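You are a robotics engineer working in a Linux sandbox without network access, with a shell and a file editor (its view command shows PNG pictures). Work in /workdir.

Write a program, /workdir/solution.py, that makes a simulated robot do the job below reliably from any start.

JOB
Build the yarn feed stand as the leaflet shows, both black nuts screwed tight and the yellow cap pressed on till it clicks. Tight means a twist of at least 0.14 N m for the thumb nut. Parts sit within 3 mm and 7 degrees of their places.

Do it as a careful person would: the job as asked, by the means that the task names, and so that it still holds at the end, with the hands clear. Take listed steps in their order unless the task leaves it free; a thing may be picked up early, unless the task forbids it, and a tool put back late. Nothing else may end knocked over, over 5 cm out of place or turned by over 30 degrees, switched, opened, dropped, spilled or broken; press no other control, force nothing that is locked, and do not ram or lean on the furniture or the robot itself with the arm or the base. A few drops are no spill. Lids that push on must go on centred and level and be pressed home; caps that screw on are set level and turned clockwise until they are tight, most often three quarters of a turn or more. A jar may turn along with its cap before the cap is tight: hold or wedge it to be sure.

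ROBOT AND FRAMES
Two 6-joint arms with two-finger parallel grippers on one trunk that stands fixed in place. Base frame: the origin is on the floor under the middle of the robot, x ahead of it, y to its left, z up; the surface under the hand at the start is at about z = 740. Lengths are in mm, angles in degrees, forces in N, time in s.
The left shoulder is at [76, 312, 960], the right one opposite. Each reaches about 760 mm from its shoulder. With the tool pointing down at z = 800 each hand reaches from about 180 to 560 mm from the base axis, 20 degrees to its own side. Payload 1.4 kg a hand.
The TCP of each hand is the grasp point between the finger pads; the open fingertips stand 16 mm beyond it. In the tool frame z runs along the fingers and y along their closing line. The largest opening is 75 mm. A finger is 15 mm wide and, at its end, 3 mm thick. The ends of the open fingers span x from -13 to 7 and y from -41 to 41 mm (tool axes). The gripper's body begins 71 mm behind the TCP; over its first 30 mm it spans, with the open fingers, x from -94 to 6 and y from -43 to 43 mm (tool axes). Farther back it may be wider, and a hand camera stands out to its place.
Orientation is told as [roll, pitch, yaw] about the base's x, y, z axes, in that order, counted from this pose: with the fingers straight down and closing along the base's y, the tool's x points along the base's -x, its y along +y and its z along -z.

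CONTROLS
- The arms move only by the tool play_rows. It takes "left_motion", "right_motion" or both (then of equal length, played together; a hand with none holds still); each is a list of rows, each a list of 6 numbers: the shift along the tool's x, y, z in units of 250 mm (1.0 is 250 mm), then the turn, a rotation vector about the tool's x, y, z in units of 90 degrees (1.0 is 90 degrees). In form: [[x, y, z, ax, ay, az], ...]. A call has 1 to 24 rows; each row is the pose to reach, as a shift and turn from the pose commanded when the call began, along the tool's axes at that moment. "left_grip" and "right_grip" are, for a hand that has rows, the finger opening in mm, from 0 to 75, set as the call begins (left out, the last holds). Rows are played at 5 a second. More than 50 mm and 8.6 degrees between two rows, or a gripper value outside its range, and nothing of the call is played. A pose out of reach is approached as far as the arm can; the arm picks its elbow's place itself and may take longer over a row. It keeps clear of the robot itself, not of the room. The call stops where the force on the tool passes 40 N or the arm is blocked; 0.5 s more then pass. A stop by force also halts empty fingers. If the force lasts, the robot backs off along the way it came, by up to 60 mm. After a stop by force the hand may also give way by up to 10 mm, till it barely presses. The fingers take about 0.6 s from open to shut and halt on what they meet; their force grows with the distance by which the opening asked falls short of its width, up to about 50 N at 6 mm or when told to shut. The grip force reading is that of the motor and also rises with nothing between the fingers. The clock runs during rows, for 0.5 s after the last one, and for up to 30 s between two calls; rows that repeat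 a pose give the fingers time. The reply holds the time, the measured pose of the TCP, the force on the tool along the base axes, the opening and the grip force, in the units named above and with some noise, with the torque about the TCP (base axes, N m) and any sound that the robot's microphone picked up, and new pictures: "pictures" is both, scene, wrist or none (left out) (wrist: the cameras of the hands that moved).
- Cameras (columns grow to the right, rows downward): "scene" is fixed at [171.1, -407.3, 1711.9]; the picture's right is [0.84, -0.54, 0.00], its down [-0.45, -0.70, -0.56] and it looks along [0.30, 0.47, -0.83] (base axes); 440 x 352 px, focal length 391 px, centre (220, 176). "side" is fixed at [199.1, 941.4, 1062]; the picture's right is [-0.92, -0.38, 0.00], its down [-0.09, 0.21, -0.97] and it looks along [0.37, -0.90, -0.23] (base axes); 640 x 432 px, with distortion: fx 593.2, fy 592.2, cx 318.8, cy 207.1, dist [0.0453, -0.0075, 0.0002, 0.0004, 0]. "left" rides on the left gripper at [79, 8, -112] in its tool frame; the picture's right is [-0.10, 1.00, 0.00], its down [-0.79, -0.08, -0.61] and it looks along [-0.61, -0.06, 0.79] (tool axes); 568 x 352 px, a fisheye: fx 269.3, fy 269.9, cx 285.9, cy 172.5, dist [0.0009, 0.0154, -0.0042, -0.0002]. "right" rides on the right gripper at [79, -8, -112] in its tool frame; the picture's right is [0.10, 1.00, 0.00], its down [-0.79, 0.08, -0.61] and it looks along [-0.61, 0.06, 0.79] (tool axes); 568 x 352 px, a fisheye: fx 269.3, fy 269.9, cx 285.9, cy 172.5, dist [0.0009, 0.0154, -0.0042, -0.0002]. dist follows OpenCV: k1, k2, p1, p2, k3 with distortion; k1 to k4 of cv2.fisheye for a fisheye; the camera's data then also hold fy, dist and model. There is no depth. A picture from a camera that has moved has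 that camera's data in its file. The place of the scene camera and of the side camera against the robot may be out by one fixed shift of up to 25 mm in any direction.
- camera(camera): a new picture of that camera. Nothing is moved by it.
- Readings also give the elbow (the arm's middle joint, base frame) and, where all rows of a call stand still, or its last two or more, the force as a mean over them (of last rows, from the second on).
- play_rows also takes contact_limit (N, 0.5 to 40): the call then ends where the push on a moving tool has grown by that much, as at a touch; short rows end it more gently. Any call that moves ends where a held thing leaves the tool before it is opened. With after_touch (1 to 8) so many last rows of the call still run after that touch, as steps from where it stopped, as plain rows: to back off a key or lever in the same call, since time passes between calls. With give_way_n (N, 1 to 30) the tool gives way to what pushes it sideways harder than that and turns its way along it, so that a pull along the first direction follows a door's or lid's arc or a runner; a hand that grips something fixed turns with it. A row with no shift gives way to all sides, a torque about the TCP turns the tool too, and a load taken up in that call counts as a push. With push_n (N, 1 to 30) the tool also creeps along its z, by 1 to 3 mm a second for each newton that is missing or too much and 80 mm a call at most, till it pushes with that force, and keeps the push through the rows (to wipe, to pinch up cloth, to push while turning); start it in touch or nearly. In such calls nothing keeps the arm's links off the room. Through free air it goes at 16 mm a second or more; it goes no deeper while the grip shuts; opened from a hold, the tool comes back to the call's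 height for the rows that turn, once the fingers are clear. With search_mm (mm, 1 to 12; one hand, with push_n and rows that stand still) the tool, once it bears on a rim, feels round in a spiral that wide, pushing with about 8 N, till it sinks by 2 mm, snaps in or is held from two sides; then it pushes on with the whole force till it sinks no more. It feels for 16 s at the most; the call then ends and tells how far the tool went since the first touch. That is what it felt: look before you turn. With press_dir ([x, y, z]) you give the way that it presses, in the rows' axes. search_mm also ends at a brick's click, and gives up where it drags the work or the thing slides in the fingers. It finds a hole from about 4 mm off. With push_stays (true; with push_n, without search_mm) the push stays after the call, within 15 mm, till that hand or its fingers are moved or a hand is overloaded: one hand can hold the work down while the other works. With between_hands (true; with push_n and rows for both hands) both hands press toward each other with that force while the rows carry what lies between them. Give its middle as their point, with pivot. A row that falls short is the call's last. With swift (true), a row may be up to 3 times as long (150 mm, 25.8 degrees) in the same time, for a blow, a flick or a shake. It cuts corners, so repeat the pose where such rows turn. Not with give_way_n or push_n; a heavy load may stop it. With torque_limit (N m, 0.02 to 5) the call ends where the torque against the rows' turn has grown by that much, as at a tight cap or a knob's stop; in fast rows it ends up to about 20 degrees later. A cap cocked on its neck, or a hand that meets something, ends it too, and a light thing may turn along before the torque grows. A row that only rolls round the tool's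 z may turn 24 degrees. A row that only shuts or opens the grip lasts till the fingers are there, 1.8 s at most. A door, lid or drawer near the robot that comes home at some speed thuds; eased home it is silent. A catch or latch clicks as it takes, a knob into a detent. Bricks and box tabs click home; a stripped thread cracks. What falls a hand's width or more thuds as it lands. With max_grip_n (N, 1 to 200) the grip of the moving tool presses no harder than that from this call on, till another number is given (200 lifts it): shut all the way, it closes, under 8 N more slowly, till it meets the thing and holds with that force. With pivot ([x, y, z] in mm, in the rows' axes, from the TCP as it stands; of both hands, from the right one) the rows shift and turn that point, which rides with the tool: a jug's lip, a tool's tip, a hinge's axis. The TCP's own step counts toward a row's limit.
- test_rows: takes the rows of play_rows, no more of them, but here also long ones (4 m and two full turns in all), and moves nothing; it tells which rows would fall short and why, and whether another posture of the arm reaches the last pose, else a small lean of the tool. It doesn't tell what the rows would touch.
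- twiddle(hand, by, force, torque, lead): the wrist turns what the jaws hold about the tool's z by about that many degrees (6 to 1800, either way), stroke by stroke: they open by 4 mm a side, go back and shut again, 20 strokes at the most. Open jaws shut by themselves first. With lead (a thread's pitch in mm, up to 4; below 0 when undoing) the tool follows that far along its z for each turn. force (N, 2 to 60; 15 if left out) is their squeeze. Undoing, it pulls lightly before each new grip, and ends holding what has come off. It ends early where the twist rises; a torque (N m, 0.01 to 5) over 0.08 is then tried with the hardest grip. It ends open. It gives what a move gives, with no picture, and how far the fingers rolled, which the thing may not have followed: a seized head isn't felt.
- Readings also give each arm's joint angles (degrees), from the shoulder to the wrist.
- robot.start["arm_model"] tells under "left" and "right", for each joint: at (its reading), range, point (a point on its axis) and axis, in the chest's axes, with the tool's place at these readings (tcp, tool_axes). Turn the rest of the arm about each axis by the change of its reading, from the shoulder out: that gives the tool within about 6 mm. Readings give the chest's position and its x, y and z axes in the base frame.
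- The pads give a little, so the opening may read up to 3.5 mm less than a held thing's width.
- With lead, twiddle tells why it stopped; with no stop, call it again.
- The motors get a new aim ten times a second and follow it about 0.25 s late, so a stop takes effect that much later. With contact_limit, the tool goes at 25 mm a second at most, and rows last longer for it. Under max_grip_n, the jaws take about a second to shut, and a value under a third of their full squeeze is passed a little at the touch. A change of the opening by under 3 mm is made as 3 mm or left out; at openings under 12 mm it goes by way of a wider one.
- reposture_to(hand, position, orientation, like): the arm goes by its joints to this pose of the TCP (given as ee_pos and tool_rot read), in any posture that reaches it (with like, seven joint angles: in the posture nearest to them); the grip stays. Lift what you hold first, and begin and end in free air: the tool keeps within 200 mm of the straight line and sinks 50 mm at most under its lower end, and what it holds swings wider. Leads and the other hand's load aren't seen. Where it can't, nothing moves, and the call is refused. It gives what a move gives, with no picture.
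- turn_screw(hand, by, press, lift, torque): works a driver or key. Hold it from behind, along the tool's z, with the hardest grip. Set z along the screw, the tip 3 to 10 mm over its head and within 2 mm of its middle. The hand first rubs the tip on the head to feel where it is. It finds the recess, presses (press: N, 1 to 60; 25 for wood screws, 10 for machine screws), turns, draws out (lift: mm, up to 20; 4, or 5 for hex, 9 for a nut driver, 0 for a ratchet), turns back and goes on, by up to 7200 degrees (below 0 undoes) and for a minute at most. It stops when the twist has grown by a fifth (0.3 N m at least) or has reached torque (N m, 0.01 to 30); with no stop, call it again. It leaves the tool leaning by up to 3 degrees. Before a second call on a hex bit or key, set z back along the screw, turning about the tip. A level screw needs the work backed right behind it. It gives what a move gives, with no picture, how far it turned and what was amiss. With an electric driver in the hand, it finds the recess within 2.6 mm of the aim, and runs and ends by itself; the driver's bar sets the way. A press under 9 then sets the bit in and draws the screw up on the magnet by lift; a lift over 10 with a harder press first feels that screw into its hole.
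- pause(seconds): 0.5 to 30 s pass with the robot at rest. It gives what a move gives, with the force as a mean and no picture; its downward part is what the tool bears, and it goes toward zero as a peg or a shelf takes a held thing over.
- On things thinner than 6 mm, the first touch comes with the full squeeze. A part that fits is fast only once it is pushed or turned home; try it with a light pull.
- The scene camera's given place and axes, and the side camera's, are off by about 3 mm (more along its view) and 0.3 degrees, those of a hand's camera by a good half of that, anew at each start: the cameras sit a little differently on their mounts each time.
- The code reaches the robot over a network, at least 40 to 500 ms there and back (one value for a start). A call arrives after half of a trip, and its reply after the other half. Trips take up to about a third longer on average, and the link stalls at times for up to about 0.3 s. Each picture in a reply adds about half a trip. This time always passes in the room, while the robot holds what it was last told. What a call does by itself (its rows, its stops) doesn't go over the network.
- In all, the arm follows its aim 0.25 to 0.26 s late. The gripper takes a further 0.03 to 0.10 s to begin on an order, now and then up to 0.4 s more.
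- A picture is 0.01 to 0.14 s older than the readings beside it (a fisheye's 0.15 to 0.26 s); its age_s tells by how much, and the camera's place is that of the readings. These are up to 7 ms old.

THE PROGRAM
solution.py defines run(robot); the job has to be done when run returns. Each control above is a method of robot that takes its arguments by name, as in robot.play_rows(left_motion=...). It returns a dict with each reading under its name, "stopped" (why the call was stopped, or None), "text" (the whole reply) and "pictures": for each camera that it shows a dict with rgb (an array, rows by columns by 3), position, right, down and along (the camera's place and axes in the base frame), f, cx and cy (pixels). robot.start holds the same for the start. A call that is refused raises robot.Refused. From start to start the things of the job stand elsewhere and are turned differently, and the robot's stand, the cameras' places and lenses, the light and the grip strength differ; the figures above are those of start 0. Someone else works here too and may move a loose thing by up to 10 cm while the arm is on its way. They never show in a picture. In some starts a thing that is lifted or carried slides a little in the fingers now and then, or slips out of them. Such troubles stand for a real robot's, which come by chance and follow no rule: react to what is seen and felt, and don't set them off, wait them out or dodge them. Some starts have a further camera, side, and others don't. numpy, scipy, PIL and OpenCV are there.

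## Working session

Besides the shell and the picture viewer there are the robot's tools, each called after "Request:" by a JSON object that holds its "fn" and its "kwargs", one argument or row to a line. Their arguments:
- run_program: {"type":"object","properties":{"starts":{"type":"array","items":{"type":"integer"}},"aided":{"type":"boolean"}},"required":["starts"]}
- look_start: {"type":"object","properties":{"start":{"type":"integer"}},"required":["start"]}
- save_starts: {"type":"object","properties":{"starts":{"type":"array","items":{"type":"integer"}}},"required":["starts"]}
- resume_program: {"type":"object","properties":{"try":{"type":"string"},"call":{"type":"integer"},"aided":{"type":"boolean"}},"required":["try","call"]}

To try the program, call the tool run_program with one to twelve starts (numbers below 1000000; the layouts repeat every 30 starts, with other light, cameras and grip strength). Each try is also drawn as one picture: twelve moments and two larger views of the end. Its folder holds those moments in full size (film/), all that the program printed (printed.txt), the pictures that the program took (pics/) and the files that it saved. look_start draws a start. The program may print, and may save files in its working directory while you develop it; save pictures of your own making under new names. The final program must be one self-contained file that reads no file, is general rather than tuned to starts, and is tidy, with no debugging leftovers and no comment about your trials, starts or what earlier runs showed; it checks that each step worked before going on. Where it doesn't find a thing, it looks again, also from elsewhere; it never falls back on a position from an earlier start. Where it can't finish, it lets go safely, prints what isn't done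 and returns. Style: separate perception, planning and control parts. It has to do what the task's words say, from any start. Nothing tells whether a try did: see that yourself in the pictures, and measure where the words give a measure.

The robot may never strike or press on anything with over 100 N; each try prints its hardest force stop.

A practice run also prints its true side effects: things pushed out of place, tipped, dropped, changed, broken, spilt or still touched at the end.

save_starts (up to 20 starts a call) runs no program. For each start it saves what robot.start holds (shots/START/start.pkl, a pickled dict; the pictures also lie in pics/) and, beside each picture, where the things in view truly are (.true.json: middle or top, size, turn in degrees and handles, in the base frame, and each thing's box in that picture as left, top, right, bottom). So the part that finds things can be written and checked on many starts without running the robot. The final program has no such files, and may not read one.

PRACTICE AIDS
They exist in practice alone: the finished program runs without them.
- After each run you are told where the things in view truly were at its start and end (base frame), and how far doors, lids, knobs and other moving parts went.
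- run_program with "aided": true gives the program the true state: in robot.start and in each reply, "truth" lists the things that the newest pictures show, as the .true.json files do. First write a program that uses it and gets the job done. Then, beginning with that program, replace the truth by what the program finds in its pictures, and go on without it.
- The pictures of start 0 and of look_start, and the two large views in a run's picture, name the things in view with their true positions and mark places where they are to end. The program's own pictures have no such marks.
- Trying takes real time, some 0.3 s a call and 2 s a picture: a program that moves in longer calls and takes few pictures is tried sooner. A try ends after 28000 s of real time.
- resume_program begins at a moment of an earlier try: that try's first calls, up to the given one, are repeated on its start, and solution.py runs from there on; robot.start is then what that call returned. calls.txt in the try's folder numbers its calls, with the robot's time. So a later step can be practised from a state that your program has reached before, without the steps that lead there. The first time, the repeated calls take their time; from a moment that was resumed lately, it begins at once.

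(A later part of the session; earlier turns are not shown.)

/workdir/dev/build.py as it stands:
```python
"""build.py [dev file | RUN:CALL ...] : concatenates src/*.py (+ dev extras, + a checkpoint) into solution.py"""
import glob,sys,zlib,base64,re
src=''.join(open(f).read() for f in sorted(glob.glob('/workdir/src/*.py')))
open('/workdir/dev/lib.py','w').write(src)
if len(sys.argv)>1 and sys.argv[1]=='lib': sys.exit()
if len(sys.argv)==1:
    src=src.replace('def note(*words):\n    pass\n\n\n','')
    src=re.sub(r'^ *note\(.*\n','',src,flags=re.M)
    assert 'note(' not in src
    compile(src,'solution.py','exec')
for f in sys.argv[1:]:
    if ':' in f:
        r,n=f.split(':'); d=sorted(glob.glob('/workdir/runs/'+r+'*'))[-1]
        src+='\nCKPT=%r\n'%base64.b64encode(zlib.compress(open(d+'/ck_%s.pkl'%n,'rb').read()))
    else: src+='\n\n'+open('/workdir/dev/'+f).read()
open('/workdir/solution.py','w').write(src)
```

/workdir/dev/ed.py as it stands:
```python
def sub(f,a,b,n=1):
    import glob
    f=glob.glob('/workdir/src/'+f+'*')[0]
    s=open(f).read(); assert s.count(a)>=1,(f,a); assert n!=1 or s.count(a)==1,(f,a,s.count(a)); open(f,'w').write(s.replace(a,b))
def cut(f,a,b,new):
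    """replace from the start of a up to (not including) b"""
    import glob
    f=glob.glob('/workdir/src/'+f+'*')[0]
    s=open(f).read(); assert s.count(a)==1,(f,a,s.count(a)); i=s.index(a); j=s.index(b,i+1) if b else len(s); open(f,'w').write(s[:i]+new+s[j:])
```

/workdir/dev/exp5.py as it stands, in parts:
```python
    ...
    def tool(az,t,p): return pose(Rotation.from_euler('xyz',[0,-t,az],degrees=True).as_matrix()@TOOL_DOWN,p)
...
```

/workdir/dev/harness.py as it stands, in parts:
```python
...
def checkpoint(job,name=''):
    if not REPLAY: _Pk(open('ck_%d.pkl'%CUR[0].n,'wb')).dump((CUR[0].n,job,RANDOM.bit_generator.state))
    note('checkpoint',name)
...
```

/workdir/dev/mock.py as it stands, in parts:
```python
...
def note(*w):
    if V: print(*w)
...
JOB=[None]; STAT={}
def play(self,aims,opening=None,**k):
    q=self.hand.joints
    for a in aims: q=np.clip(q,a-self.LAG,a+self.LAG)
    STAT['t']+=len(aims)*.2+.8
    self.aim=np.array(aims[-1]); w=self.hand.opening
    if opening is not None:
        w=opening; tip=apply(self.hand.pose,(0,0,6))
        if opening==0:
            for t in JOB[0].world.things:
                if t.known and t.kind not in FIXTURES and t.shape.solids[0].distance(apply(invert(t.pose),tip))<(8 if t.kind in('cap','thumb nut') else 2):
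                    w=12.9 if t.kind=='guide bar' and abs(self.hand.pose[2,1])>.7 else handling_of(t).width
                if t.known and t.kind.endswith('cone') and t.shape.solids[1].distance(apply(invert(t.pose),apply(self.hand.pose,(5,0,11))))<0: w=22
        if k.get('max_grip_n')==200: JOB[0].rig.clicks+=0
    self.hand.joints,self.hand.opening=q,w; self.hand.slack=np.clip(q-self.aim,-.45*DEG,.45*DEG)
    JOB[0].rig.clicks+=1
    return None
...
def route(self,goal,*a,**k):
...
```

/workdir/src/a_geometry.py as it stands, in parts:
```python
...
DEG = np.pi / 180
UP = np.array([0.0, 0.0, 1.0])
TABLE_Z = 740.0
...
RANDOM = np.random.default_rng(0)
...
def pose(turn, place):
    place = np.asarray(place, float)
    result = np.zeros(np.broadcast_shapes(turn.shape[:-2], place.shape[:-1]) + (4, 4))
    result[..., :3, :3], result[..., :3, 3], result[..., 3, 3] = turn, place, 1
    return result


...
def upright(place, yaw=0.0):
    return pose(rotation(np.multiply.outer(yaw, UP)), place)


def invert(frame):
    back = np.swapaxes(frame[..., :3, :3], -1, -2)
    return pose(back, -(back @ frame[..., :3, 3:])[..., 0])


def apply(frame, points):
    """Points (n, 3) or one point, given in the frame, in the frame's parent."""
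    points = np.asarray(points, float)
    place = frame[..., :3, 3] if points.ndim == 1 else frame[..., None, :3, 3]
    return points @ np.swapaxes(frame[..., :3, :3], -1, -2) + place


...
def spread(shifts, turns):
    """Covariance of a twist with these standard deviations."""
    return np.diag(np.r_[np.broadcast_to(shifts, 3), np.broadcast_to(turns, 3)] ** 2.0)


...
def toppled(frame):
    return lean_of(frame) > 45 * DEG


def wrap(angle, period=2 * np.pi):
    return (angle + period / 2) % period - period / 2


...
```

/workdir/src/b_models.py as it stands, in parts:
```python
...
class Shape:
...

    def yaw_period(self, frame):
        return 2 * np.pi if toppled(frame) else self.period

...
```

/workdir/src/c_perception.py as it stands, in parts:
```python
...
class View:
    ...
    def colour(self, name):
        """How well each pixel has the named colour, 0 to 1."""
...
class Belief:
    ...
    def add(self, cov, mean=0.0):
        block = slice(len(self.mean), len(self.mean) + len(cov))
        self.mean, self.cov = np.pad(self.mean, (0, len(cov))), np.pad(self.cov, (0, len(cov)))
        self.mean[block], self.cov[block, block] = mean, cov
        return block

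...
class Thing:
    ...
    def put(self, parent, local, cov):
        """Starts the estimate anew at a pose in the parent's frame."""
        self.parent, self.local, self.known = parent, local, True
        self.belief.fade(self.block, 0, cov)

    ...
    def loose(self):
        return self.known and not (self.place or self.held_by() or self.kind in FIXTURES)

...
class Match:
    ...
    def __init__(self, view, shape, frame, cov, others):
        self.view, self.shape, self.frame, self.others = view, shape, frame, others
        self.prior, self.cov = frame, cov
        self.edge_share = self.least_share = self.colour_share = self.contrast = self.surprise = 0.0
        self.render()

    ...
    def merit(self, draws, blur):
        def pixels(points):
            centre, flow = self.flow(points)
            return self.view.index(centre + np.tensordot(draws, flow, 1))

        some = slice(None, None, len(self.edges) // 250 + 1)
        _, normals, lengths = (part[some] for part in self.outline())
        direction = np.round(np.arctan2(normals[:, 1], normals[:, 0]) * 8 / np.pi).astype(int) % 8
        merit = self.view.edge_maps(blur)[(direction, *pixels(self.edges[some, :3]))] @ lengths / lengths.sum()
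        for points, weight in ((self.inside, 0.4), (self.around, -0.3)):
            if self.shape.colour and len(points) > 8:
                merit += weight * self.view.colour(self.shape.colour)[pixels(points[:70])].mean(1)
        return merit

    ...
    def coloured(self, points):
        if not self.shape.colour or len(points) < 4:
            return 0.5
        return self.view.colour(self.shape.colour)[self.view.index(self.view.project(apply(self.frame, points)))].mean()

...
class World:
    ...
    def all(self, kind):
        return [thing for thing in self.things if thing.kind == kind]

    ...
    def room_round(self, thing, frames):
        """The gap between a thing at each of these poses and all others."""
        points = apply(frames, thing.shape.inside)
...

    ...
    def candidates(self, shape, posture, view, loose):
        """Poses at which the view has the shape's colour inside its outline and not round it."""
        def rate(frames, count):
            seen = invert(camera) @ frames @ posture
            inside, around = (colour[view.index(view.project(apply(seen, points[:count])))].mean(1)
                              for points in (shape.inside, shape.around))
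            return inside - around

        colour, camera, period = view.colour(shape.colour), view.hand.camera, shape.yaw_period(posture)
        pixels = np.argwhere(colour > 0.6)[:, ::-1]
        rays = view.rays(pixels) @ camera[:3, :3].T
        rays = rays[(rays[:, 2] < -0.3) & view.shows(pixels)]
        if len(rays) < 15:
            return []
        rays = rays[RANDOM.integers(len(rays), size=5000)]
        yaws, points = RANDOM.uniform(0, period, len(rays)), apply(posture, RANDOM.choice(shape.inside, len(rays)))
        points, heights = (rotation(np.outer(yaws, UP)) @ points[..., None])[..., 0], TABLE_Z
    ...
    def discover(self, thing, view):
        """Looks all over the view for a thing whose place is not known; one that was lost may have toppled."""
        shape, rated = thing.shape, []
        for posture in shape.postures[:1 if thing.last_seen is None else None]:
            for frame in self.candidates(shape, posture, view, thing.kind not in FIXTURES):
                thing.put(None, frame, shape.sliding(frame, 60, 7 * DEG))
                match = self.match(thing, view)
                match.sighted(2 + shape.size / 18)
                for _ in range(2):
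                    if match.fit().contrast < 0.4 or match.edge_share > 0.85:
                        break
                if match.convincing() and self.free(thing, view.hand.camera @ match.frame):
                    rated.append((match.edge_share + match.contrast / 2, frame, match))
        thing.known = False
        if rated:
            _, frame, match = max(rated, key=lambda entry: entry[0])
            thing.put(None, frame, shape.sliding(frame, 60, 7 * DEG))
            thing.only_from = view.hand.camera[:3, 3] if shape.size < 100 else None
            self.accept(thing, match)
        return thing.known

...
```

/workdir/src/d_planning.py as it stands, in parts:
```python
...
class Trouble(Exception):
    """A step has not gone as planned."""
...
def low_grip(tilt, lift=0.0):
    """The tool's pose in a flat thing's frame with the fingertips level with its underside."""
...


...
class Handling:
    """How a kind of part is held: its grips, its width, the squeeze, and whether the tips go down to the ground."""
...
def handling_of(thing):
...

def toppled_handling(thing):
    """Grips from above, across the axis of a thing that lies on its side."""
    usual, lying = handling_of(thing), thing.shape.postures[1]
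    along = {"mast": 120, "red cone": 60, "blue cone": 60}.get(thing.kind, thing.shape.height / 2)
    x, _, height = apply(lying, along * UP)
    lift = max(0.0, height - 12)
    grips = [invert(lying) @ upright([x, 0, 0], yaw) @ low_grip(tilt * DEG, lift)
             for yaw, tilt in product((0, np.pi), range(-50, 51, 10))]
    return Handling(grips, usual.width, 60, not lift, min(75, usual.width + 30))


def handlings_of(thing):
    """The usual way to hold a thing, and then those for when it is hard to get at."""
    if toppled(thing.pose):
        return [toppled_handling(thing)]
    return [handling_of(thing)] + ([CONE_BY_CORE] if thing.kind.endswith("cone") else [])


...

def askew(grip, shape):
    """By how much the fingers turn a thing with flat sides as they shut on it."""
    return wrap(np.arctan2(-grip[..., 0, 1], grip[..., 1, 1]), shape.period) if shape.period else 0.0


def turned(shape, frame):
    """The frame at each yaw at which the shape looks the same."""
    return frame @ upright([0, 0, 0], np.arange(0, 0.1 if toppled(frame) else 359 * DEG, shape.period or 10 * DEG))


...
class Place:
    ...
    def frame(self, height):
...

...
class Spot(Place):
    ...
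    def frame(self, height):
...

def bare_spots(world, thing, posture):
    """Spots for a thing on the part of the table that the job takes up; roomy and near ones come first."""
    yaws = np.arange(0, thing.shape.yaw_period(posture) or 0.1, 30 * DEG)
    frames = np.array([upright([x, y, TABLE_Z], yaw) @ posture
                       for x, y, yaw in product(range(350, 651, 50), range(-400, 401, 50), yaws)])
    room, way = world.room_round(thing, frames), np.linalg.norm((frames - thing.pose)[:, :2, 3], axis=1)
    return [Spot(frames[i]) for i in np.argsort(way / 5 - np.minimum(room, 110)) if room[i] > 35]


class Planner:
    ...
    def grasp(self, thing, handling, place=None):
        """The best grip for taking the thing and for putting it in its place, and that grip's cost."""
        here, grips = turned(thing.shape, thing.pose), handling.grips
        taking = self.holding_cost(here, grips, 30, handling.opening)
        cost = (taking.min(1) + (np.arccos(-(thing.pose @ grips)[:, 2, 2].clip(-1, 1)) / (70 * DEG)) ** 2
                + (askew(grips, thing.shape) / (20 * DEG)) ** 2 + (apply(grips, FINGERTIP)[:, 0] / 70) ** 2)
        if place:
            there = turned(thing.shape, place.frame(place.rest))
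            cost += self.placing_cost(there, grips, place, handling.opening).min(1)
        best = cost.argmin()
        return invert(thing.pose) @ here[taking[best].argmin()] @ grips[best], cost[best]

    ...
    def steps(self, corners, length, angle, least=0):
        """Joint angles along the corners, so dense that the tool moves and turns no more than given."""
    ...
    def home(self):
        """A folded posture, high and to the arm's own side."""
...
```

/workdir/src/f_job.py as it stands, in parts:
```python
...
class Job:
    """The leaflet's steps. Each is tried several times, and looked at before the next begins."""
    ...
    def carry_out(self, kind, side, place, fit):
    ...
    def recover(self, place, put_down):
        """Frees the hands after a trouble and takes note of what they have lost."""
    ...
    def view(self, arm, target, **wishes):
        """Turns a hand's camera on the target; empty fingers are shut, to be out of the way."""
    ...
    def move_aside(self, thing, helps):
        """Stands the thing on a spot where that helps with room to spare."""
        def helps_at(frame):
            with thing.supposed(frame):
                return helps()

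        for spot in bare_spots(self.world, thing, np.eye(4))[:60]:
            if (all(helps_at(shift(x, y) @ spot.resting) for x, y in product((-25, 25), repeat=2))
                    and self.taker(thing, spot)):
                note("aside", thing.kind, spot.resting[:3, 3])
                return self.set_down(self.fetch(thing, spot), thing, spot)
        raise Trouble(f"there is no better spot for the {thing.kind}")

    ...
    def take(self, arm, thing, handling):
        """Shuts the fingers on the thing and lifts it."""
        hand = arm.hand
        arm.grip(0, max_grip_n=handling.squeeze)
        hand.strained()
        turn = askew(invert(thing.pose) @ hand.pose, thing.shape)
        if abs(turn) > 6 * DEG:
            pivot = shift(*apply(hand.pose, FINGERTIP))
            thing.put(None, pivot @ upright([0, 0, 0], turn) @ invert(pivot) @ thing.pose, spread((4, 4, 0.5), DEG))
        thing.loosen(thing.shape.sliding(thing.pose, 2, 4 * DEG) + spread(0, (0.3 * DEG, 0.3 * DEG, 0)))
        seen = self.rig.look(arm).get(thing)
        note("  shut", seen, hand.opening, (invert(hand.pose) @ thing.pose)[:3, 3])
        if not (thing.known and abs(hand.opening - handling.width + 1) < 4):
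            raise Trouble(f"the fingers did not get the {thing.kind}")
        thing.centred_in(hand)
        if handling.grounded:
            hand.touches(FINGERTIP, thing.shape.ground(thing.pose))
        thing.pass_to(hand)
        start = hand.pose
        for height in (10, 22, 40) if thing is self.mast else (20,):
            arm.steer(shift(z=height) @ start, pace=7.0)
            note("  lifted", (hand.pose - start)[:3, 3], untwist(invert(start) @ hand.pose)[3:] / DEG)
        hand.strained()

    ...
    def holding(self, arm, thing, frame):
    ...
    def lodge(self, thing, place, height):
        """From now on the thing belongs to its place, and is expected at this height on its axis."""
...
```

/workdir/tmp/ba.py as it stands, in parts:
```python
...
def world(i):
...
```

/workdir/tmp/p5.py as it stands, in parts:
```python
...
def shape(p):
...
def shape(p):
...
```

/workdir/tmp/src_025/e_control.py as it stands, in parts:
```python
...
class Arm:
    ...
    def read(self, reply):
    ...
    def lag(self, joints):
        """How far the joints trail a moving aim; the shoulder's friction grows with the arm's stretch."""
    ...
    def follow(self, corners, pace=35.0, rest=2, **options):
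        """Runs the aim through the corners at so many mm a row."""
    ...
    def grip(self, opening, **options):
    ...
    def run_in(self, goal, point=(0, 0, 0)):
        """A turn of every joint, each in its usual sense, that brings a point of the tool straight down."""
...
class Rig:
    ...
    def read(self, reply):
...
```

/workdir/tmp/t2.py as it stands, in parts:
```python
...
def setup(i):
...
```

```bash
cd /workdir && cat > tmp/e6.py <<'EOF'
import sys; sys.path.insert(0,'/workdir/dev')
from ed import *
sub('b','''    def yaw_period(self, frame):''','''    def colour_at(self, frame):
        """Bare metal mirrors the table in its upright faces, so it shows its own colour only where it lies."""
        return self.colour or ("silver" if toppled(frame) else None)

    def yaw_period(self, frame):''')
sub('c','''        self.prior, self.cov = frame, cov
''','''        self.prior, self.cov, self.colour = frame, cov, shape.colour_at(view.hand.camera @ frame)
''')
sub('c','''            if self.shape.colour and len(points) > 8:
                merit += weight * self.view.colour(self.shape.colour)[pixels(points[:70])].mean(1)''','''            if self.colour and len(points) > 8:
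                merit += weight * self.view.colour(self.colour)[pixels(points[:70])].mean(1)''')
sub('c','''        if not self.shape.colour or len(points) < 4:
            return 0.5
        return self.view.colour(self.shape.colour)[''','''        if not self.colour or len(points) < 4:
            return 0.5
        return self.view.colour(self.colour)[''')
sub('c','''view.colour(shape.colour), view.hand.camera, shape.yaw_period(posture)''','''view.colour(shape.colour_at(posture)), view.hand.camera, shape.yaw_period(posture)''')
sub('c','''        for posture in shape.postures[:1 if thing.last_seen is None else None]:
''','''        for posture in filter(shape.colour_at, shape.postures[:1 if thing.last_seen is None else None]):
''')
cut('d','def bare_spots(','    frames = np.array([upright([x, y, TABLE_Z], yaw)','''def bare_spots(world, thing):
    """Spots for a thing on the part of the table that the job takes up; roomy and near ones come first."""
    posture = thing.shape.postures[-1 if toppled(thing.pose) else 0]
    yaws = np.arange(0, thing.shape.yaw_period(posture) or 0.1, 30 * DEG)
''')
sub('f','bare_spots(self.world, thing, np.eye(4))','bare_spots(self.world, thing)',0)
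sub('d','Handling(grips, usual.width, 60, not lift','Handling(grips, usual.width, usual.squeeze, not lift')
EOF
python3 tmp/e6.py && python3 dev/build.py lib && cat > dev/exp14.py <<'EOF'
DROP={'red cone','blue cone','mast','cap'}
STEPS=[8,9,10,11,12]
_hover=Job.hover
def _hv(self,arm,thing,frame):
    if thing.kind in DROP and thing.kind not in self.__dict__.setdefault('dropped',set()):
        self.dropped.add(thing.kind)
        goal=self.holding(arm,thing,frame); goal=goal-arm.run_in(goal)
        path=arm.plan.steps([arm.hand.joints]+arm.plan.route(goal),8,2*DEG)
        k=int(len(path)*RANDOM.uniform(0.15,0.5))
        arm.follow(path[:k+1],pace=20)
        note('DROP',thing.kind,thing.pose[:3,3].round())
        arm.grip(75); arm.grip(0); arm.grip(0)
        checkpoint(self,'dropped')
        raise Trouble('dropped')
    return _hover(self,arm,thing,frame)
Job.hover=_hv
_search=Job.search
def _sr(self,things):
    _search(self,things)
    if not all(t.known for t in things) and self.__dict__.get('dropped'):
        self.steps.insert(0,self.steps[0]); raise Skip()
class Skip(Exception): pass
Job.search=_sr
_co2=Job.carry_out
def _carry2(self,*a):
    try: _co2(self,*a)
    except Skip:
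        note('SKIP',a[0]); self.steps.pop(0)
        for t in self.world.things:
            if not t.known: t.last_seen=None
    except Trouble as t: note('FAILED',t); self.recover(a[2],True)
Job.carry_out=_carry2
EOF
cat > tmp/mock2.py <<'EOF'
"""mock with toppled things: mock2.py seed steps layouts"""
import sys; sys.path.insert(0,'/workdir/dev')
import mock; from mock import *
def dry2(i,steps,seed):
    j=JOB[0]=setup(i); out=[]; t0=time.time(); STAT.update(t=0,tight=[])
    for a in j.arms.values(): a.hand.joints=a.aim=a.plan.home()
    rng=np.random.default_rng(seed)
    for n,(kind,side,place,fit) in enumerate(j.steps):
        c=[t for t in j.world.all(kind) if t.loose()]
        if not c: continue
        th=max(c,key=lambda t:t.pose[1,3]*j.arms[side].plan.outward)
        if n not in steps: j.lodge(th,place,place.rest); continue
        p0=th.pose[:3,3]
        for _ in range(300):
            u=rng.uniform(0,.6); p=p0*(1-u)+u*place.frame(0)[:3,3]+rng.normal(0,50,3); p[2]=TABLE_Z; yaw=rng.uniform(-np.pi,np.pi)
            f=upright(p,yaw)@th.shape.postures[1]
            if j.world.room_round(th,f[None])[0]>8 and p[0]<700: break
        th.put(None,f,spread(.1,0)); t1=time.time(); s0=STAT['t']
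        try: fit(th,place); out.append('%d ok %s y%d %.0f/%.0fs'%(n,p[:2].round(),yaw/DEG,STAT['t']-s0,time.time()-t1))
        except Trouble as e:
            out.append('%d FAIL %s y%d: %s [%s] %.0fs'%(n,p[:2].round(),yaw/DEG,e,'>'.join(f.name for f in traceback.extract_tb(e.__traceback__)[2:-1]),time.time()-t1))
            if V: raise
            j.lodge(th,place,place.rest)
            for a in j.arms.values(): a.hand.joints=a.aim=a.plan.home()
    print(i,' | '.join(out),STAT['tight'],flush=True)
a=[x for x in sys.argv[1:] if x!='-v']
for i in a[2:]: dry2(int(i),list(map(int,a[1].split(','))),int(a[0])+int(i))
EOF
(timeout 500 python3 dev/mock.py 0 9 10 > tmp/o1 2>&1 &) ; timeout 500 python3 tmp/mock2.py 1 10,11,12,14 1 2 3 4 5 2>&1 | tail -20; cat tmp/o1
```

```text
1 10 ok [ 574. -160.] y-27 78/12s | 11 FAIL [621.  95.] y-112: the blue cone is out of reach [fetch] 1s | 12 FAIL [696. -50.] y51: the mast is out of reach [fetch] 0s | 14 FAIL [ 618. -131.] y69: the cap cannot be brought to its place with this grip [fetch>move_aside>set_down] 34s []
2 10 ok [ 592. -129.] y-139 71/7s | 11 FAIL [601. 178.] y85: the blue cone is out of reach [fetch] 1s | 12 ok [ 587. -140.] y-109 82/3s | 14 ok [ 508. -259.] y151 85/7s []
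3 10 ok [ 525. -231.] y15 77/10s | 11 FAIL [670. 112.] y174: the blue cone is out of reach [fetch] 1s | 12 FAIL [677. -70.] y150: the mast is out of reach [fetch] 0s | 14 FAIL [ 631. -270.] y-94: the cap is out of reach [fetch] 1s []
4 10 ok [ 610. -198.] y179 77/11s | 11 FAIL [635.  83.] y64: the blue cone is out of reach [fetch] 1s | 12 FAIL [624. -72.] y-106: the fingers did not get the mast [fetch>move_aside>fetch] 8s | 14 ok [ 431. -302.] y71 38/1s []
5 10 ok [ 607. -337.] y-162 74/38s | 11 ok [696. 312.] y-135 95/10s | 12 FAIL [662. -83.] y169: the mast is out of reach [fetch] 0s | 14 FAIL [ 537. -251.] y137: the cap cannot be brought to its place with this grip [] 12s []
0 sim 901 cpu 21 ['9 [ 606. -158.]: the fingers did not get the cone seat [fetch]'] []
9 sim 798 cpu 20 ['8 [636. 188.]: the fingers did not get the cone seat [fetch]', '9 [ 613. -119.]: the fingers did not get the cone seat [fetch]'] []
10 sim 852 cpu 17 ['9 [ 650. -132.]: the fingers did not get the cone seat [fetch]'] []
```

```bash
cd /workdir && for f in $(grep -l "held thing left" runs/02*/notes.txt); do echo "== $f"; grep -B2 -A7 "STOPPED.*held thing left" $f | grep -v TROUBLE | grep "shut\|LOST\|FOUND\|lifted\|lower\|held " | cut -c1-90 | head -6; done
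```

```text
== runs/021_start49/notes.txt
[397 978]   shut True 52.1 [ 3.24  0.01 16.51]
[401 987] STOPPED stopped in row 7 (left hand): the held thing left the tool; the comman
[404 990] LOST cone seat [516. 211. 911.]
[407 995] FOUND cone seat [550. 232. 740.]
[411 1004] LOST cone seat [550. 231. 740.]
== runs/022_start64/notes.txt
[126 275]   shut True 24.6 [ 2.61  0.23 16.28]
[127 277] STOPPED stopped in row 6 (right hand): the held thing left the tool; the comma
[131 281] LOST brass weight [ 377. -319.  768.]
[133 284] FOUND brass weight [ 375. -322.  748.]
[140 297]   shut True 24.8 [ 2.98  0.18 16.65]
== runs/022_start65/notes.txt
[421 1068] held cone seat True True [ 4.07 -0.12 16.16] 52.6 0.25
[423 1076] STOPPED stopped in row 6 (right hand): the held thing left the tool; the comma
[441 1112] STOPPED stopped in row 6 (right hand): the held thing left the tool; the comma
[445 1117] LOST cone seat [ 450. -115.  945.]
[447 1120] FOUND cone seat [447. -92. 753.]
== runs/023_start68/notes.txt
[414 1026]   shut True 42.8 [40.37  0.16 49.5 ]
[416 1030] STOPPED stopped in row 5 (right hand): the held thing left the tool; the comma
[421 1036] LOST red cone [ 711. -244.  766.]
== runs/023_start71/notes.txt
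[111 295]   shut True 24.7 [ 0.76 -0.02 15.93]
[114 303] STOPPED stopped in row 8 (left hand): the held thing left the tool; the comman
[118 308] LOST brass weight [493. 175. 850.]
[121 314] FOUND brass weight [496. 250. 740.]
== runs/023_start85/notes.txt
[104 251]   shut True 24.8 [ 1.22 -0.09 16.19]
[107 258] STOPPED stopped in row 5 (left hand): the held thing left the tool; the comman
[111 263] LOST brass weight [472. 326. 824.]
[114 267] FOUND brass weight [481. 400. 740.]
[121 282]   shut True 24.8 [ 1.16 -0.04 16.01]
== runs/023_start93/notes.txt
[101 228]   shut True 24.6 [ 3.52 -0.17 16.33]
[103 233] STOPPED stopped in row 6 (left hand): the held thing left the tool; the comman
[107 237] LOST brass weight [469. 238. 836.]
[110 241] FOUND brass weight [416. 325. 740.]
[117 255]   shut True 24.6 [ 3.49 -0.02 16.05]
== runs/025_start186/notes.txt
[482 1212]   shut True 43.3 [38.8   0.49 50.88]
[484 1216]   lifted [-1.47  0.17 17.75] [-0.19  0.39 -0.06]
[485 1218] STOPPED stopped in row 5 (left hand): the held thing left the tool; the comman
[489 1223] LOST blue cone [654. 137. 840.]
[494 1231] FOUND blue cone [667. 224. 740.]
== runs/025_start201/notes.txt
[518 1287]   shut True 23.7 [17.26  0.42 23.17]
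[520 1291] STOPPED stopped in row 3 (left hand): the held thing left the tool; the comman
[524 1296] LOST guide bar [590. 393. 763.]
[529 1306] FOUND guide bar [585. 393. 740.]
```

```bash
cd /workdir && cat > tmp/e7.py <<'EOF'
import sys; sys.path.insert(0,'/workdir/dev')
from ed import *
cut('d','def toppled_handling(','def handlings_of(','''def toppled_handling(thing):
    """Grips across the axis of a thing that lies on its side."""
    usual, lying = handling_of(thing), thing.shape.postures[1]
    along = {"mast": 120, "red cone": 60, "blue cone": 60}.get(thing.kind, thing.shape.height / 2)
    x, _, height = apply(lying, along * UP)
    lift = max(0.0, height - 12)
    grips = [invert(lying) @ upright([x, 0, 0], (heading + askew) * DEG) @ low_grip(tilt * DEG, lift)
             for heading, askew, tilt in product((0, 180), (0, -18, 18, -36, 36), range(-40, 71, 10))]
    return Handling(grips, usual.width, usual.squeeze, not lift, min(75, usual.width + 36))


''')
cut('d','def askew(','def turned(','''def askew(thing, tool):
    """By how much the fingers turn a thing with straight sides as they shut on it."""
    frame = thing.pose
    period = np.pi if toppled(frame) else thing.shape.period
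    angle = np.arctan2(tool[..., 1, 1], tool[..., 0, 1]) - np.arctan2(frame[1, 1], frame[0, 1])
    return wrap(angle, period) if period else 0.0


''')
sub('d','''                + (askew(grips, thing.shape) / (20 * DEG)) ** 2 +''','''                + (askew(thing, thing.pose @ grips) / (20 * DEG)) ** 2 +''')
sub('f','askew(invert(thing.pose) @ hand.pose, thing.shape)','askew(thing, hand.pose)')
s=open('/workdir/dev/mock.py').read()
s=s.replace("q=np.clip(q,a-self.LAG,a+self.LAG)","q=np.clip(q,a-self.lag(q),a+self.lag(q))")
s=s.replace("(8 if t.kind in('cap','thumb nut') else 2)","(8 if t.kind in('cap','thumb nut','cone seat') or toppled(t.pose) else 2)")
open('/workdir/dev/mock.py','w').write(s)
s=open('/workdir/tmp/mock2.py').read()
s=s.replace("try: fit(th,place);","try: j.carry_out(kind,side,place,fit);").replace("def dry2","Thing.lose=lambda s:None\nJob.search=lambda *a:None\nN=[0]\ndef _p(*a): N[0]+=1\nlib.print=print if V else _p\ndef dry2").replace("%.0f/%.0fs'%(n,p[:2].round(),yaw/DEG,","r%d %.0f/%.0fs'%(n,p[:2].round(),yaw/DEG,N[0],").replace("t1=time.time();","t1=time.time(); N[0]=0;")
open('/workdir/tmp/mock2.py','w').write(s)
EOF
python3 tmp/e7.py && python3 dev/build.py lib && (timeout 550 python3 dev/mock.py 0 9 10 > tmp/o1 2>&1 &) ; timeout 550 python3 tmp/mock2.py 1 10,11,12,14 1 2 3 4 5 2>&1 | tail -20; cat tmp/o1
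```

```text
1 10 ok [ 574. -160.] y-27 r0 67/77s | 11 FAIL [621.  95.] y-112: the blue cone could not be fitted [] 61s | 12 FAIL [696. -50.] y51: the mast could not be fitted [] 13s | 14 ok [ 618. -131.] y69 r2 126/173s []
2 10 ok [ 592. -129.] y-139 r1 79/12s | 11 ok [601. 178.] y85 r0 46/6s | 12 ok [ 587. -140.] y-109 r0 50/1s | 14 ok [ 508. -259.] y151 r0 51/8s []
3 10 ok [ 525. -231.] y15 r1 70/69s | 11 FAIL [670. 112.] y174: the blue cone could not be fitted [] 88s | 12 FAIL [677. -70.] y150: the mast could not be fitted [] 13s | 14 ok [ 631. -270.] y-94 r0 42/5s []
```

```bash
cd /workdir; cat tmp/o1; pgrep -af python | head; grep -n "def askew" -A8 src/d_planning.py; cat dev/exp14.py | head -20; python3 dev/build.py harness.py exp12.py exp14.py && python3 -c "compile(open('solution.py').read(),'s','exec')"
```

```text
81:def askew(thing, tool):
82-    """By how much the fingers turn a thing with straight sides as they shut on it."""
83-    frame = thing.pose
84-    period = np.pi if toppled(frame) else thing.shape.period
85-    angle = np.arctan2(tool[..., 1, 1], tool[..., 0, 1]) - np.arctan2(frame[1, 1], frame[0, 1])
86-    return wrap(angle, period) if period else 0.0
87-
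88-
89-def turned(shape, frame):
DROP={'red cone','blue cone','mast','cap'}
STEPS=[8,9,10,11,12]
_hover=Job.hover
def _hv(self,arm,thing,frame):
    if thing.kind in DROP and thing.kind not in self.__dict__.setdefault('dropped',set()):
        self.dropped.add(thing.kind)
        goal=self.holding(arm,thing,frame); goal=goal-arm.run_in(goal)
        path=arm.plan.steps([arm.hand.joints]+arm.plan.route(goal),8,2*DEG)
        k=int(len(path)*RANDOM.uniform(0.15,0.5))
        arm.follow(path[:k+1],pace=20)
        note('DROP',thing.kind,thing.pose[:3,3].round())
        arm.grip(75); arm.grip(0); arm.grip(0)
        checkpoint(self,'dropped')
        raise Trouble('dropped')
    return _hover(self,arm,thing,frame)
Job.hover=_hv
_search=Job.search
def _sr(self,things):
    _search(self,things)
    if not all(t.known for t in things) and self.__dict__.get('dropped'):
```

Request:
{"fn": "run_program", "kwargs": {
  "starts": [211,212,213,214,215,218,221,222],
  "aided": true
}}

```text
start 211: the program ran to its end; ended at 551 s after 247 calls; force stops 0; side effects: none; picture: runs/026_start211/film.png
truly, at the start (base frame, mm): feed stand base middle [491.0, 25.0, 779.0], turned -92.0 degrees; tension disc middle [358.0, 319.0, 752.0], turned -79.0 degrees; wax ring middle [379.0, 211.0, 754.0], turned -79.0 degrees; brass weight middle [348.0, 373.0, 753.0], turned -79.0 degrees; cone seat middle [493.0, 231.0, 745.0], turned -91.0 degrees; yarn cone middle [620.0, -274.0, 785.0], turned -99.0 degrees; tension disc middle [408.0, -264.0, 752.0], turned -62.0 degrees; wax ring middle [357.0, -167.0, 754.0], turned -62.0 degrees; brass weight middle [434.0, -313.0, 753.0], turned -62.0 degrees; cone seat middle [613.0, -163.0, 745.0], turned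 -92.0 degrees; yarn cone middle [637.0, 242.0, 785.0], turned -100.0 degrees; square mast middle [712.0, -121.0, 837.0], turned -114.0 degrees; guide bar middle [574.0, 415.0, 747.0], turned -118.0 degrees; thumb nut middle [368.0, 265.0, 754.0], turned -79.0 degrees; thumb nut middle [383.0, -216.0, 754.0], turned -62.0 degrees; mast cap middle [530.0, -228.0, 748.0], turned -91.0 degrees
truly, at the end (base frame, mm): feed stand base middle [491.0, 25.0, 779.0], turned -92.0 degrees; tension disc middle [358.0, 319.0, 752.0], turned -79.0 degrees; wax ring middle [379.0, 211.0, 754.0], turned -79.0 degrees; brass weight middle [348.0, 373.0, 753.0], turned -79.0 degrees; cone seat middle [528.0, 114.0, 759.0], turned -104.0 degrees; yarn cone middle [529.0, 112.0, 810.0], turned -61.0 degrees; tension disc middle [408.0, -264.0, 752.0], turned -62.0 degrees; wax ring middle [357.0, -167.0, 754.0], turned -62.0 degrees; brass weight middle [434.0, -313.0, 753.0], turned -62.0 degrees; cone seat middle [524.0, -67.0, 759.0], turned -75.0 degrees; yarn cone middle [524.0, -68.0, 810.0], turned -138.0 degrees; square mast middle [818.0, -85.0, 749.0], turned 169.0 degrees; guide bar middle [574.0, 415.0, 747.0], turned -118.0 degrees; thumb nut middle [368.0, 265.0, 754.0], turned -79.0 degrees; thumb nut middle [383.0, -216.0, 754.0], turned -62.0 degrees; mast cap middle [530.0, -228.0, 748.0], turned -91.0 degrees
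red cone: dropped
blue cone: dropped
mast: the mast is not where it was
mast: dropped

start 212: the program ran to its end; ended at 741 s after 298 calls; force stops 0; side effects: none; picture: runs/026_start212/film.png
truly, at the start (base frame, mm): feed stand base middle [505.0, 30.0, 779.0], turned -90.0 degrees; tension disc middle [461.0, 350.0, 752.0], turned -78.0 degrees; wax ring middle [485.0, 242.0, 754.0], turned -78.0 degrees; brass weight middle [450.0, 403.0, 753.0], turned -78.0 degrees; cone seat middle [639.0, 147.0, 745.0], turned -75.0 degrees; yarn cone middle [746.0, -201.0, 785.0], turned -116.0 degrees; tension disc middle [369.0, -198.0, 752.0], turned -95.0 degrees; wax ring middle [378.0, -89.0, 754.0], turned -95.0 degrees; brass weight middle [365.0, -253.0, 753.0], turned -95.0 degrees; cone seat middle [492.0, -188.0, 745.0], turned -80.0 degrees; yarn cone middle [643.0, 270.0, 785.0], turned -89.0 degrees; square mast middle [643.0, -187.0, 837.0], turned -101.0 degrees; guide bar middle [558.0, 423.0, 747.0], turned -94.0 degrees; thumb nut middle [473.0, 296.0, 754.0], turned -78.0 degrees; thumb nut middle [374.0, -144.0, 754.0], turned -95.0 degrees; mast cap middle [596.0, -298.0, 748.0], turned -60.0 degrees
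truly, at the end (base frame, mm): feed stand base middle [505.0, 30.0, 779.0], turned -90.0 degrees; tension disc middle [461.0, 350.0, 752.0], turned -78.0 degrees; wax ring middle [485.0, 242.0, 754.0], turned -78.0 degrees; brass weight middle [450.0, 403.0, 753.0], turned -78.0 degrees; cone seat middle [540.0, 119.0, 759.0], turned -75.0 degrees; yarn cone middle [540.0, 118.0, 810.0], turned -106.0 degrees; tension disc middle [369.0, -198.0, 752.0], turned -95.0 degrees; wax ring middle [378.0, -89.0, 754.0], turned -95.0 degrees; brass weight middle [365.0, -253.0, 753.0], turned -95.0 degrees; cone seat middle [540.0, -61.0, 759.0], turned -69.0 degrees; yarn cone middle [540.0, -61.0, 810.0], turned -125.0 degrees; square mast middle [622.0, 27.0, 771.0], turned -92.0 degrees; guide bar middle [558.0, 423.0, 747.0], turned -94.0 degrees; thumb nut middle [473.0, 296.0, 754.0], turned -78.0 degrees; thumb nut middle [374.0, -144.0, 754.0], turned -95.0 degrees; mast cap middle [596.0, -298.0, 748.0], turned -60.0 degrees
red cone: dropped
blue cone: dropped
mast: dropped
mast: the mast does not sit on the socket

start 213: the program ran to its end; ended at 523 s after 232 calls; force stops 0; side effects: none; picture: runs/026_start213/film.png
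truly, at the start (base frame, mm): feed stand base middle [515.0, 32.0, 779.0], turned -92.0 degrees; tension disc middle [352.0, 301.0, 752.0], turned -114.0 degrees; wax ring middle [308.0, 201.0, 754.0], turned -114.0 degrees; brass weight middle [374.0, 352.0, 753.0], turned -114.0 degrees; cone seat middle [488.0, 266.0, 745.0], turned -65.0 degrees; yarn cone middle [556.0, -343.0, 785.0], turned -125.0 degrees; tension disc middle [372.0, -209.0, 752.0], turned -90.0 degrees; wax ring middle [372.0, -99.0, 754.0], turned -90.0 degrees; brass weight middle [372.0, -264.0, 753.0], turned -90.0 degrees; cone seat middle [512.0, -198.0, 745.0], turned -74.0 degrees; yarn cone middle [645.0, 280.0, 785.0], turned -72.0 degrees; square mast middle [694.0, -180.0, 837.0], turned -104.0 degrees; guide bar middle [513.0, 424.0, 747.0], turned -101.0 degrees; thumb nut middle [330.0, 251.0, 754.0], turned -114.0 degrees; thumb nut middle [372.0, -154.0, 754.0], turned -90.0 degrees; mast cap middle [573.0, -274.0, 748.0], turned -76.0 degrees
truly, at the end (base frame, mm): feed stand base middle [515.0, 32.0, 779.0], turned -92.0 degrees; tension disc middle [352.0, 301.0, 752.0], turned -114.0 degrees; wax ring middle [308.0, 201.0, 754.0], turned -114.0 degrees; brass weight middle [374.0, 352.0, 753.0], turned -114.0 degrees; cone seat middle [554.0, 120.0, 759.0], turned -78.0 degrees; yarn cone middle [555.0, 120.0, 810.0], turned -86.0 degrees; tension disc middle [372.0, -209.0, 752.0], turned -90.0 degrees; wax ring middle [372.0, -99.0, 754.0], turned -90.0 degrees; brass weight middle [372.0, -264.0, 753.0], turned -90.0 degrees; cone seat middle [546.0, -60.0, 759.0], turned -57.0 degrees; yarn cone middle [547.0, -61.0, 810.0], turned -100.0 degrees; square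 mast middle [805.0, -194.0, 764.0], turned 166.0 degrees; guide bar middle [513.0, 424.0, 747.0], turned -101.0 degrees; thumb nut middle [330.0, 251.0, 754.0], turned -114.0 degrees; thumb nut middle [372.0, -154.0, 754.0], turned -90.0 degrees; mast cap middle [573.0, -274.0, 748.0], turned -76.0 degrees
red cone: dropped
blue cone: dropped
mast: dropped

start 214: the program ran to its end; ended at 610 s after 246 calls; force stops 0; side effects: none; picture: runs/026_start214/film.png
truly, at the start (base frame, mm): feed stand base middle [499.0, 24.0, 779.0], turned -88.0 degrees; tension disc middle [372.0, 319.0, 752.0], turned -62.0 degrees; wax ring middle [423.0, 222.0, 754.0], turned -62.0 degrees; brass weight middle [346.0, 368.0, 753.0], turned -62.0 degrees; cone seat middle [515.0, 226.0, 745.0], turned -75.0 degrees; yarn cone middle [669.0, -241.0, 785.0], turned -95.0 degrees; tension disc middle [380.0, -273.0, 752.0], turned -88.0 degrees; wax ring middle [375.0, -163.0, 754.0], turned -88.0 degrees; brass weight middle [382.0, -328.0, 753.0], turned -88.0 degrees; cone seat middle [507.0, -185.0, 745.0], turned -89.0 degrees; yarn cone middle [643.0, 162.0, 785.0], turned -123.0 degrees; square mast middle [688.0, -140.0, 837.0], turned -61.0 degrees; guide bar middle [545.0, 419.0, 747.0], turned -103.0 degrees; thumb nut middle [397.0, 270.0, 754.0], turned -62.0 degrees; thumb nut middle [377.0, -218.0, 754.0], turned -88.0 degrees; mast cap middle [474.0, -297.0, 748.0], turned -128.0 degrees
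truly, at the end (base frame, mm): feed stand base middle [499.0, 24.0, 779.0], turned -88.0 degrees; tension disc middle [372.0, 319.0, 752.0], turned -62.0 degrees; wax ring middle [423.0, 222.0, 754.0], turned -62.0 degrees; brass weight middle [346.0, 368.0, 753.0], turned -62.0 degrees; cone seat middle [531.0, 115.0, 759.0], turned -91.0 degrees; yarn cone middle [532.0, 114.0, 810.0], turned -61.0 degrees; tension disc middle [380.0, -273.0, 752.0], turned -88.0 degrees; wax ring middle [375.0, -163.0, 754.0], turned -88.0 degrees; brass weight middle [382.0, -328.0, 753.0], turned -88.0 degrees; cone seat middle [538.0, -65.0, 759.0], turned -85.0 degrees; yarn cone middle [537.0, -66.0, 810.0], turned -161.0 degrees; square mast middle [626.0, -53.0, 832.0], turned -73.0 degrees; guide bar middle [545.0, 419.0, 747.0], turned -103.0 degrees; thumb nut middle [397.0, 270.0, 754.0], turned -62.0 degrees; thumb nut middle [377.0, -218.0, 754.0], turned -88.0 degrees; mast cap middle [474.0, -297.0, 748.0], turned -128.0 degrees
red cone: dropped
blue cone: dropped
mast: dropped

start 215: the program ran to its end; ended at 714 s after 294 calls; force stops 0; side effects: none; picture: runs/026_start215/film.png
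truly, at the start (base frame, mm): feed stand base middle [505.0, 30.0, 779.0], turned -90.0 degrees; tension disc middle [431.0, 339.0, 752.0], turned -125.0 degrees; wax ring middle [368.0, 248.0, 754.0], turned -125.0 degrees; brass weight middle [462.0, 384.0, 753.0], turned -125.0 degrees; cone seat middle [631.0, 170.0, 745.0], turned -97.0 degrees; yarn cone middle [661.0, -297.0, 785.0], turned -85.0 degrees; tension disc middle [453.0, -256.0, 752.0], turned -61.0 degrees; wax ring middle [400.0, -160.0, 754.0], turned -61.0 degrees; brass weight middle [480.0, -304.0, 753.0], turned -61.0 degrees; cone seat middle [589.0, -185.0, 745.0], turned -107.0 degrees; yarn cone middle [644.0, 262.0, 785.0], turned -98.0 degrees; square mast middle [689.0, -181.0, 837.0], turned -70.0 degrees; guide bar middle [556.0, 377.0, 747.0], turned -77.0 degrees; thumb nut middle [399.0, 293.0, 754.0], turned -125.0 degrees; thumb nut middle [427.0, -208.0, 754.0], turned -61.0 degrees; mast cap middle [550.0, -266.0, 748.0], turned -126.0 degrees
truly, at the end (base frame, mm): feed stand base middle [505.0, 30.0, 779.0], turned -90.0 degrees; tension disc middle [431.0, 339.0, 752.0], turned -125.0 degrees; wax ring middle [368.0, 248.0, 754.0], turned -125.0 degrees; brass weight middle [462.0, 384.0, 753.0], turned -125.0 degrees; cone seat middle [540.0, 120.0, 759.0], turned -107.0 degrees; yarn cone middle [736.0, -295.0, 763.0], turned 60.0 degrees; tension disc middle [453.0, -256.0, 752.0], turned -61.0 degrees; wax ring middle [400.0, -160.0, 754.0], turned -61.0 degrees; brass weight middle [480.0, -304.0, 753.0], turned -61.0 degrees; cone seat middle [540.0, -61.0, 759.0], turned -88.0 degrees; yarn cone middle [540.0, -61.0, 810.0], turned -134.0 degrees; square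 mast middle [643.0, -73.0, 832.0], turned -79.0 degrees; guide bar middle [556.0, 377.0, 747.0], turned -77.0 degrees; thumb nut middle [399.0, 293.0, 754.0], turned -125.0 degrees; thumb nut middle [427.0, -208.0, 754.0], turned -61.0 degrees; mast cap middle [550.0, -266.0, 748.0], turned -126.0 degrees
red cone: dropped
red cone: the red cone is out of reach
red cone: the red cone is out of reach
red cone: the red cone is out of reach
red cone: the red cone is out of reach
red cone: the red cone is out of reach
red cone: the red cone is out of reach
red cone: the red cone is out of reach
red cone: the red cone is out of reach
red cone: the red cone is out of reach
red cone: the red cone is out of reach
red cone: the red cone is out of reach
blue cone: dropped
mast: dropped

start 218: the program ran to its end; ended at 775 s after 297 calls; force stops 0; side effects: none; picture: runs/026_start218/film.png
truly, at the start (base frame, mm): feed stand base middle [496.0, 31.0, 779.0], turned -91.0 degrees; tension disc middle [420.0, 312.0, 752.0], turned -121.0 degrees; wax ring middle [364.0, 218.0, 754.0], turned -121.0 degrees; brass weight middle [449.0, 360.0, 753.0], turned -121.0 degrees; cone seat middle [555.0, 212.0, 745.0], turned -110.0 degrees; yarn cone middle [702.0, -240.0, 785.0], turned -119.0 degrees; tension disc middle [360.0, -222.0, 752.0], turned -87.0 degrees; wax ring middle [355.0, -113.0, 754.0], turned -87.0 degrees; brass weight middle [363.0, -277.0, 753.0], turned -87.0 degrees; cone seat middle [450.0, -194.0, 745.0], turned -110.0 degrees; yarn cone middle [633.0, 204.0, 785.0], turned -91.0 degrees; square mast middle [734.0, -106.0, 837.0], turned -125.0 degrees; guide bar middle [607.0, 385.0, 747.0], turned -101.0 degrees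; thumb nut middle [392.0, 265.0, 754.0], turned -121.0 degrees; thumb nut middle [357.0, -168.0, 754.0], turned -87.0 degrees; mast cap middle [491.0, -297.0, 748.0], turned -53.0 degrees
truly, at the end (base frame, mm): feed stand base middle [496.0, 31.0, 779.0], turned -91.0 degrees; tension disc middle [420.0, 312.0, 752.0], turned -121.0 degrees; wax ring middle [364.0, 218.0, 754.0], turned -121.0 degrees; brass weight middle [449.0, 360.0, 753.0], turned -121.0 degrees; cone seat middle [532.0, 120.0, 759.0], turned -123.0 degrees; yarn cone middle [671.0, -10.0, 763.0], turned 60.0 degrees; tension disc middle [360.0, -222.0, 752.0], turned -87.0 degrees; wax ring middle [355.0, -113.0, 754.0], turned -87.0 degrees; brass weight middle [363.0, -277.0, 753.0], turned -87.0 degrees; cone seat middle [530.0, -60.0, 759.0], turned -81.0 degrees; yarn cone middle [531.0, -60.0, 810.0], turned -126.0 degrees; square mast middle [582.0, -27.0, 749.0], turned -91.0 degrees; guide bar middle [607.0, 385.0, 747.0], turned -101.0 degrees; thumb nut middle [392.0, 265.0, 754.0], turned -121.0 degrees; thumb nut middle [357.0, -168.0, 754.0], turned -87.0 degrees; mast cap middle [491.0, -297.0, 748.0], turned -53.0 degrees
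cone seat: the cone seat is not where it was
red cone: dropped
red cone: the red cone is out of reach
red cone: the red cone is out of reach
red cone: the red cone is out of reach
red cone: the red cone is out of reach
red cone: the red cone is out of reach
red cone: the red cone is out of reach
red cone: the red cone is out of reach
red cone: the red cone is out of reach
red cone: the red cone is out of reach
red cone: the red cone is out of reach
red cone: the red cone is out of reach
blue cone: dropped
mast: dropped

start 221: the program ran to its end; ended at 601 s after 265 calls; force stops 0; side effects: none; picture: runs/026_start221/film.png
truly, at the start (base frame, mm): feed stand base middle [501.0, 22.0, 779.0], turned -90.0 degrees; tension disc middle [444.0, 309.0, 752.0], turned -97.0 degrees; wax ring middle [430.0, 200.0, 754.0], turned -97.0 degrees; brass weight middle [451.0, 363.0, 753.0], turned -97.0 degrees; cone seat middle [554.0, 204.0, 745.0], turned -80.0 degrees; yarn cone middle [696.0, -178.0, 785.0], turned -122.0 degrees; tension disc middle [367.0, -254.0, 752.0], turned -94.0 degrees; wax ring middle [374.0, -144.0, 754.0], turned -94.0 degrees; brass weight middle [363.0, -309.0, 753.0], turned -94.0 degrees; cone seat middle [602.0, -179.0, 745.0], turned -98.0 degrees; yarn cone middle [637.0, 261.0, 785.0], turned -105.0 degrees; square mast middle [707.0, -50.0, 837.0], turned -102.0 degrees; guide bar middle [590.0, 410.0, 747.0], turned -116.0 degrees; thumb nut middle [437.0, 254.0, 754.0], turned -97.0 degrees; thumb nut middle [370.0, -199.0, 754.0], turned -94.0 degrees; mast cap middle [442.0, -191.0, 748.0], turned -66.0 degrees
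truly, at the end (base frame, mm): feed stand base middle [501.0, 22.0, 779.0], turned -90.0 degrees; tension disc middle [444.0, 309.0, 752.0], turned -97.0 degrees; wax ring middle [430.0, 200.0, 754.0], turned -97.0 degrees; brass weight middle [451.0, 363.0, 753.0], turned -97.0 degrees; cone seat middle [535.0, 113.0, 759.0], turned -90.0 degrees; yarn cone middle [536.0, 114.0, 810.0], turned -33.0 degrees; tension disc middle [367.0, -254.0, 752.0], turned -94.0 degrees; wax ring middle [374.0, -144.0, 754.0], turned -94.0 degrees; brass weight middle [363.0, -309.0, 753.0], turned -94.0 degrees; cone seat middle [536.0, -68.0, 759.0], turned -77.0 degrees; yarn cone middle [538.0, -68.0, 810.0], turned -142.0 degrees; square mast middle [715.0, -32.0, 781.0], turned -118.0 degrees; guide bar middle [590.0, 410.0, 747.0], turned -116.0 degrees; thumb nut middle [437.0, 254.0, 754.0], turned -97.0 degrees; thumb nut middle [370.0, -199.0, 754.0], turned -94.0 degrees; mast cap middle [442.0, -191.0, 748.0], turned -66.0 degrees
red cone: dropped
blue cone: dropped
mast: dropped

start 222: the program ran to its end; ended at 601 s after 270 calls; force stops 0; side effects: none; picture: runs/026_start222/film.png
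truly, at the start (base frame, mm): feed stand base middle [508.0, 27.0, 779.0], turned -96.0 degrees; tension disc middle [458.0, 348.0, 752.0], turned -107.0 degrees; wax ring middle [425.0, 243.0, 754.0], turned -107.0 degrees; brass weight middle [474.0, 400.0, 753.0], turned -107.0 degrees; cone seat middle [560.0, 215.0, 745.0], turned -90.0 degrees; yarn cone middle [696.0, -218.0, 785.0], turned -113.0 degrees; tension disc middle [443.0, -296.0, 752.0], turned -105.0 degrees; wax ring middle [471.0, -190.0, 754.0], turned -105.0 degrees; brass weight middle [429.0, -349.0, 753.0], turned -105.0 degrees; cone seat middle [568.0, -193.0, 745.0], turned -120.0 degrees; yarn cone middle [637.0, 242.0, 785.0], turned -87.0 degrees; square mast middle [719.0, -100.0, 837.0], turned -108.0 degrees; guide bar middle [590.0, 411.0, 747.0], turned -91.0 degrees; thumb nut middle [442.0, 295.0, 754.0], turned -107.0 degrees; thumb nut middle [457.0, -243.0, 754.0], turned -105.0 degrees; mast cap middle [571.0, -277.0, 748.0], turned -67.0 degrees
truly, at the end (base frame, mm): feed stand base middle [508.0, 27.0, 779.0], turned -96.0 degrees; tension disc middle [458.0, 348.0, 752.0], turned -107.0 degrees; wax ring middle [425.0, 243.0, 754.0], turned -107.0 degrees; brass weight middle [474.0, 400.0, 753.0], turned -107.0 degrees; cone seat middle [554.0, 113.0, 759.0], turned -106.0 degrees; yarn cone middle [555.0, 113.0, 810.0], turned -89.0 degrees; tension disc middle [443.0, -296.0, 752.0], turned -105.0 degrees; wax ring middle [471.0, -190.0, 754.0], turned -105.0 degrees; brass weight middle [429.0, -349.0, 753.0], turned -105.0 degrees; cone seat middle [533.0, -66.0, 759.0], turned -104.0 degrees; yarn cone middle [533.0, -67.0, 810.0], turned -116.0 degrees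; square mast middle [650.0, 79.0, 749.0], turned 25.0 degrees; guide bar middle [590.0, 411.0, 747.0], turned -91.0 degrees; thumb nut middle [442.0, 295.0, 754.0], turned -107.0 degrees; thumb nut middle [457.0, -243.0, 754.0], turned -105.0 degrees; mast cap middle [571.0, -277.0, 748.0], turned -67.0 degrees
red cone: dropped
blue cone: dropped
mast: a pose is out of the right arm's reach
mast: dropped
```

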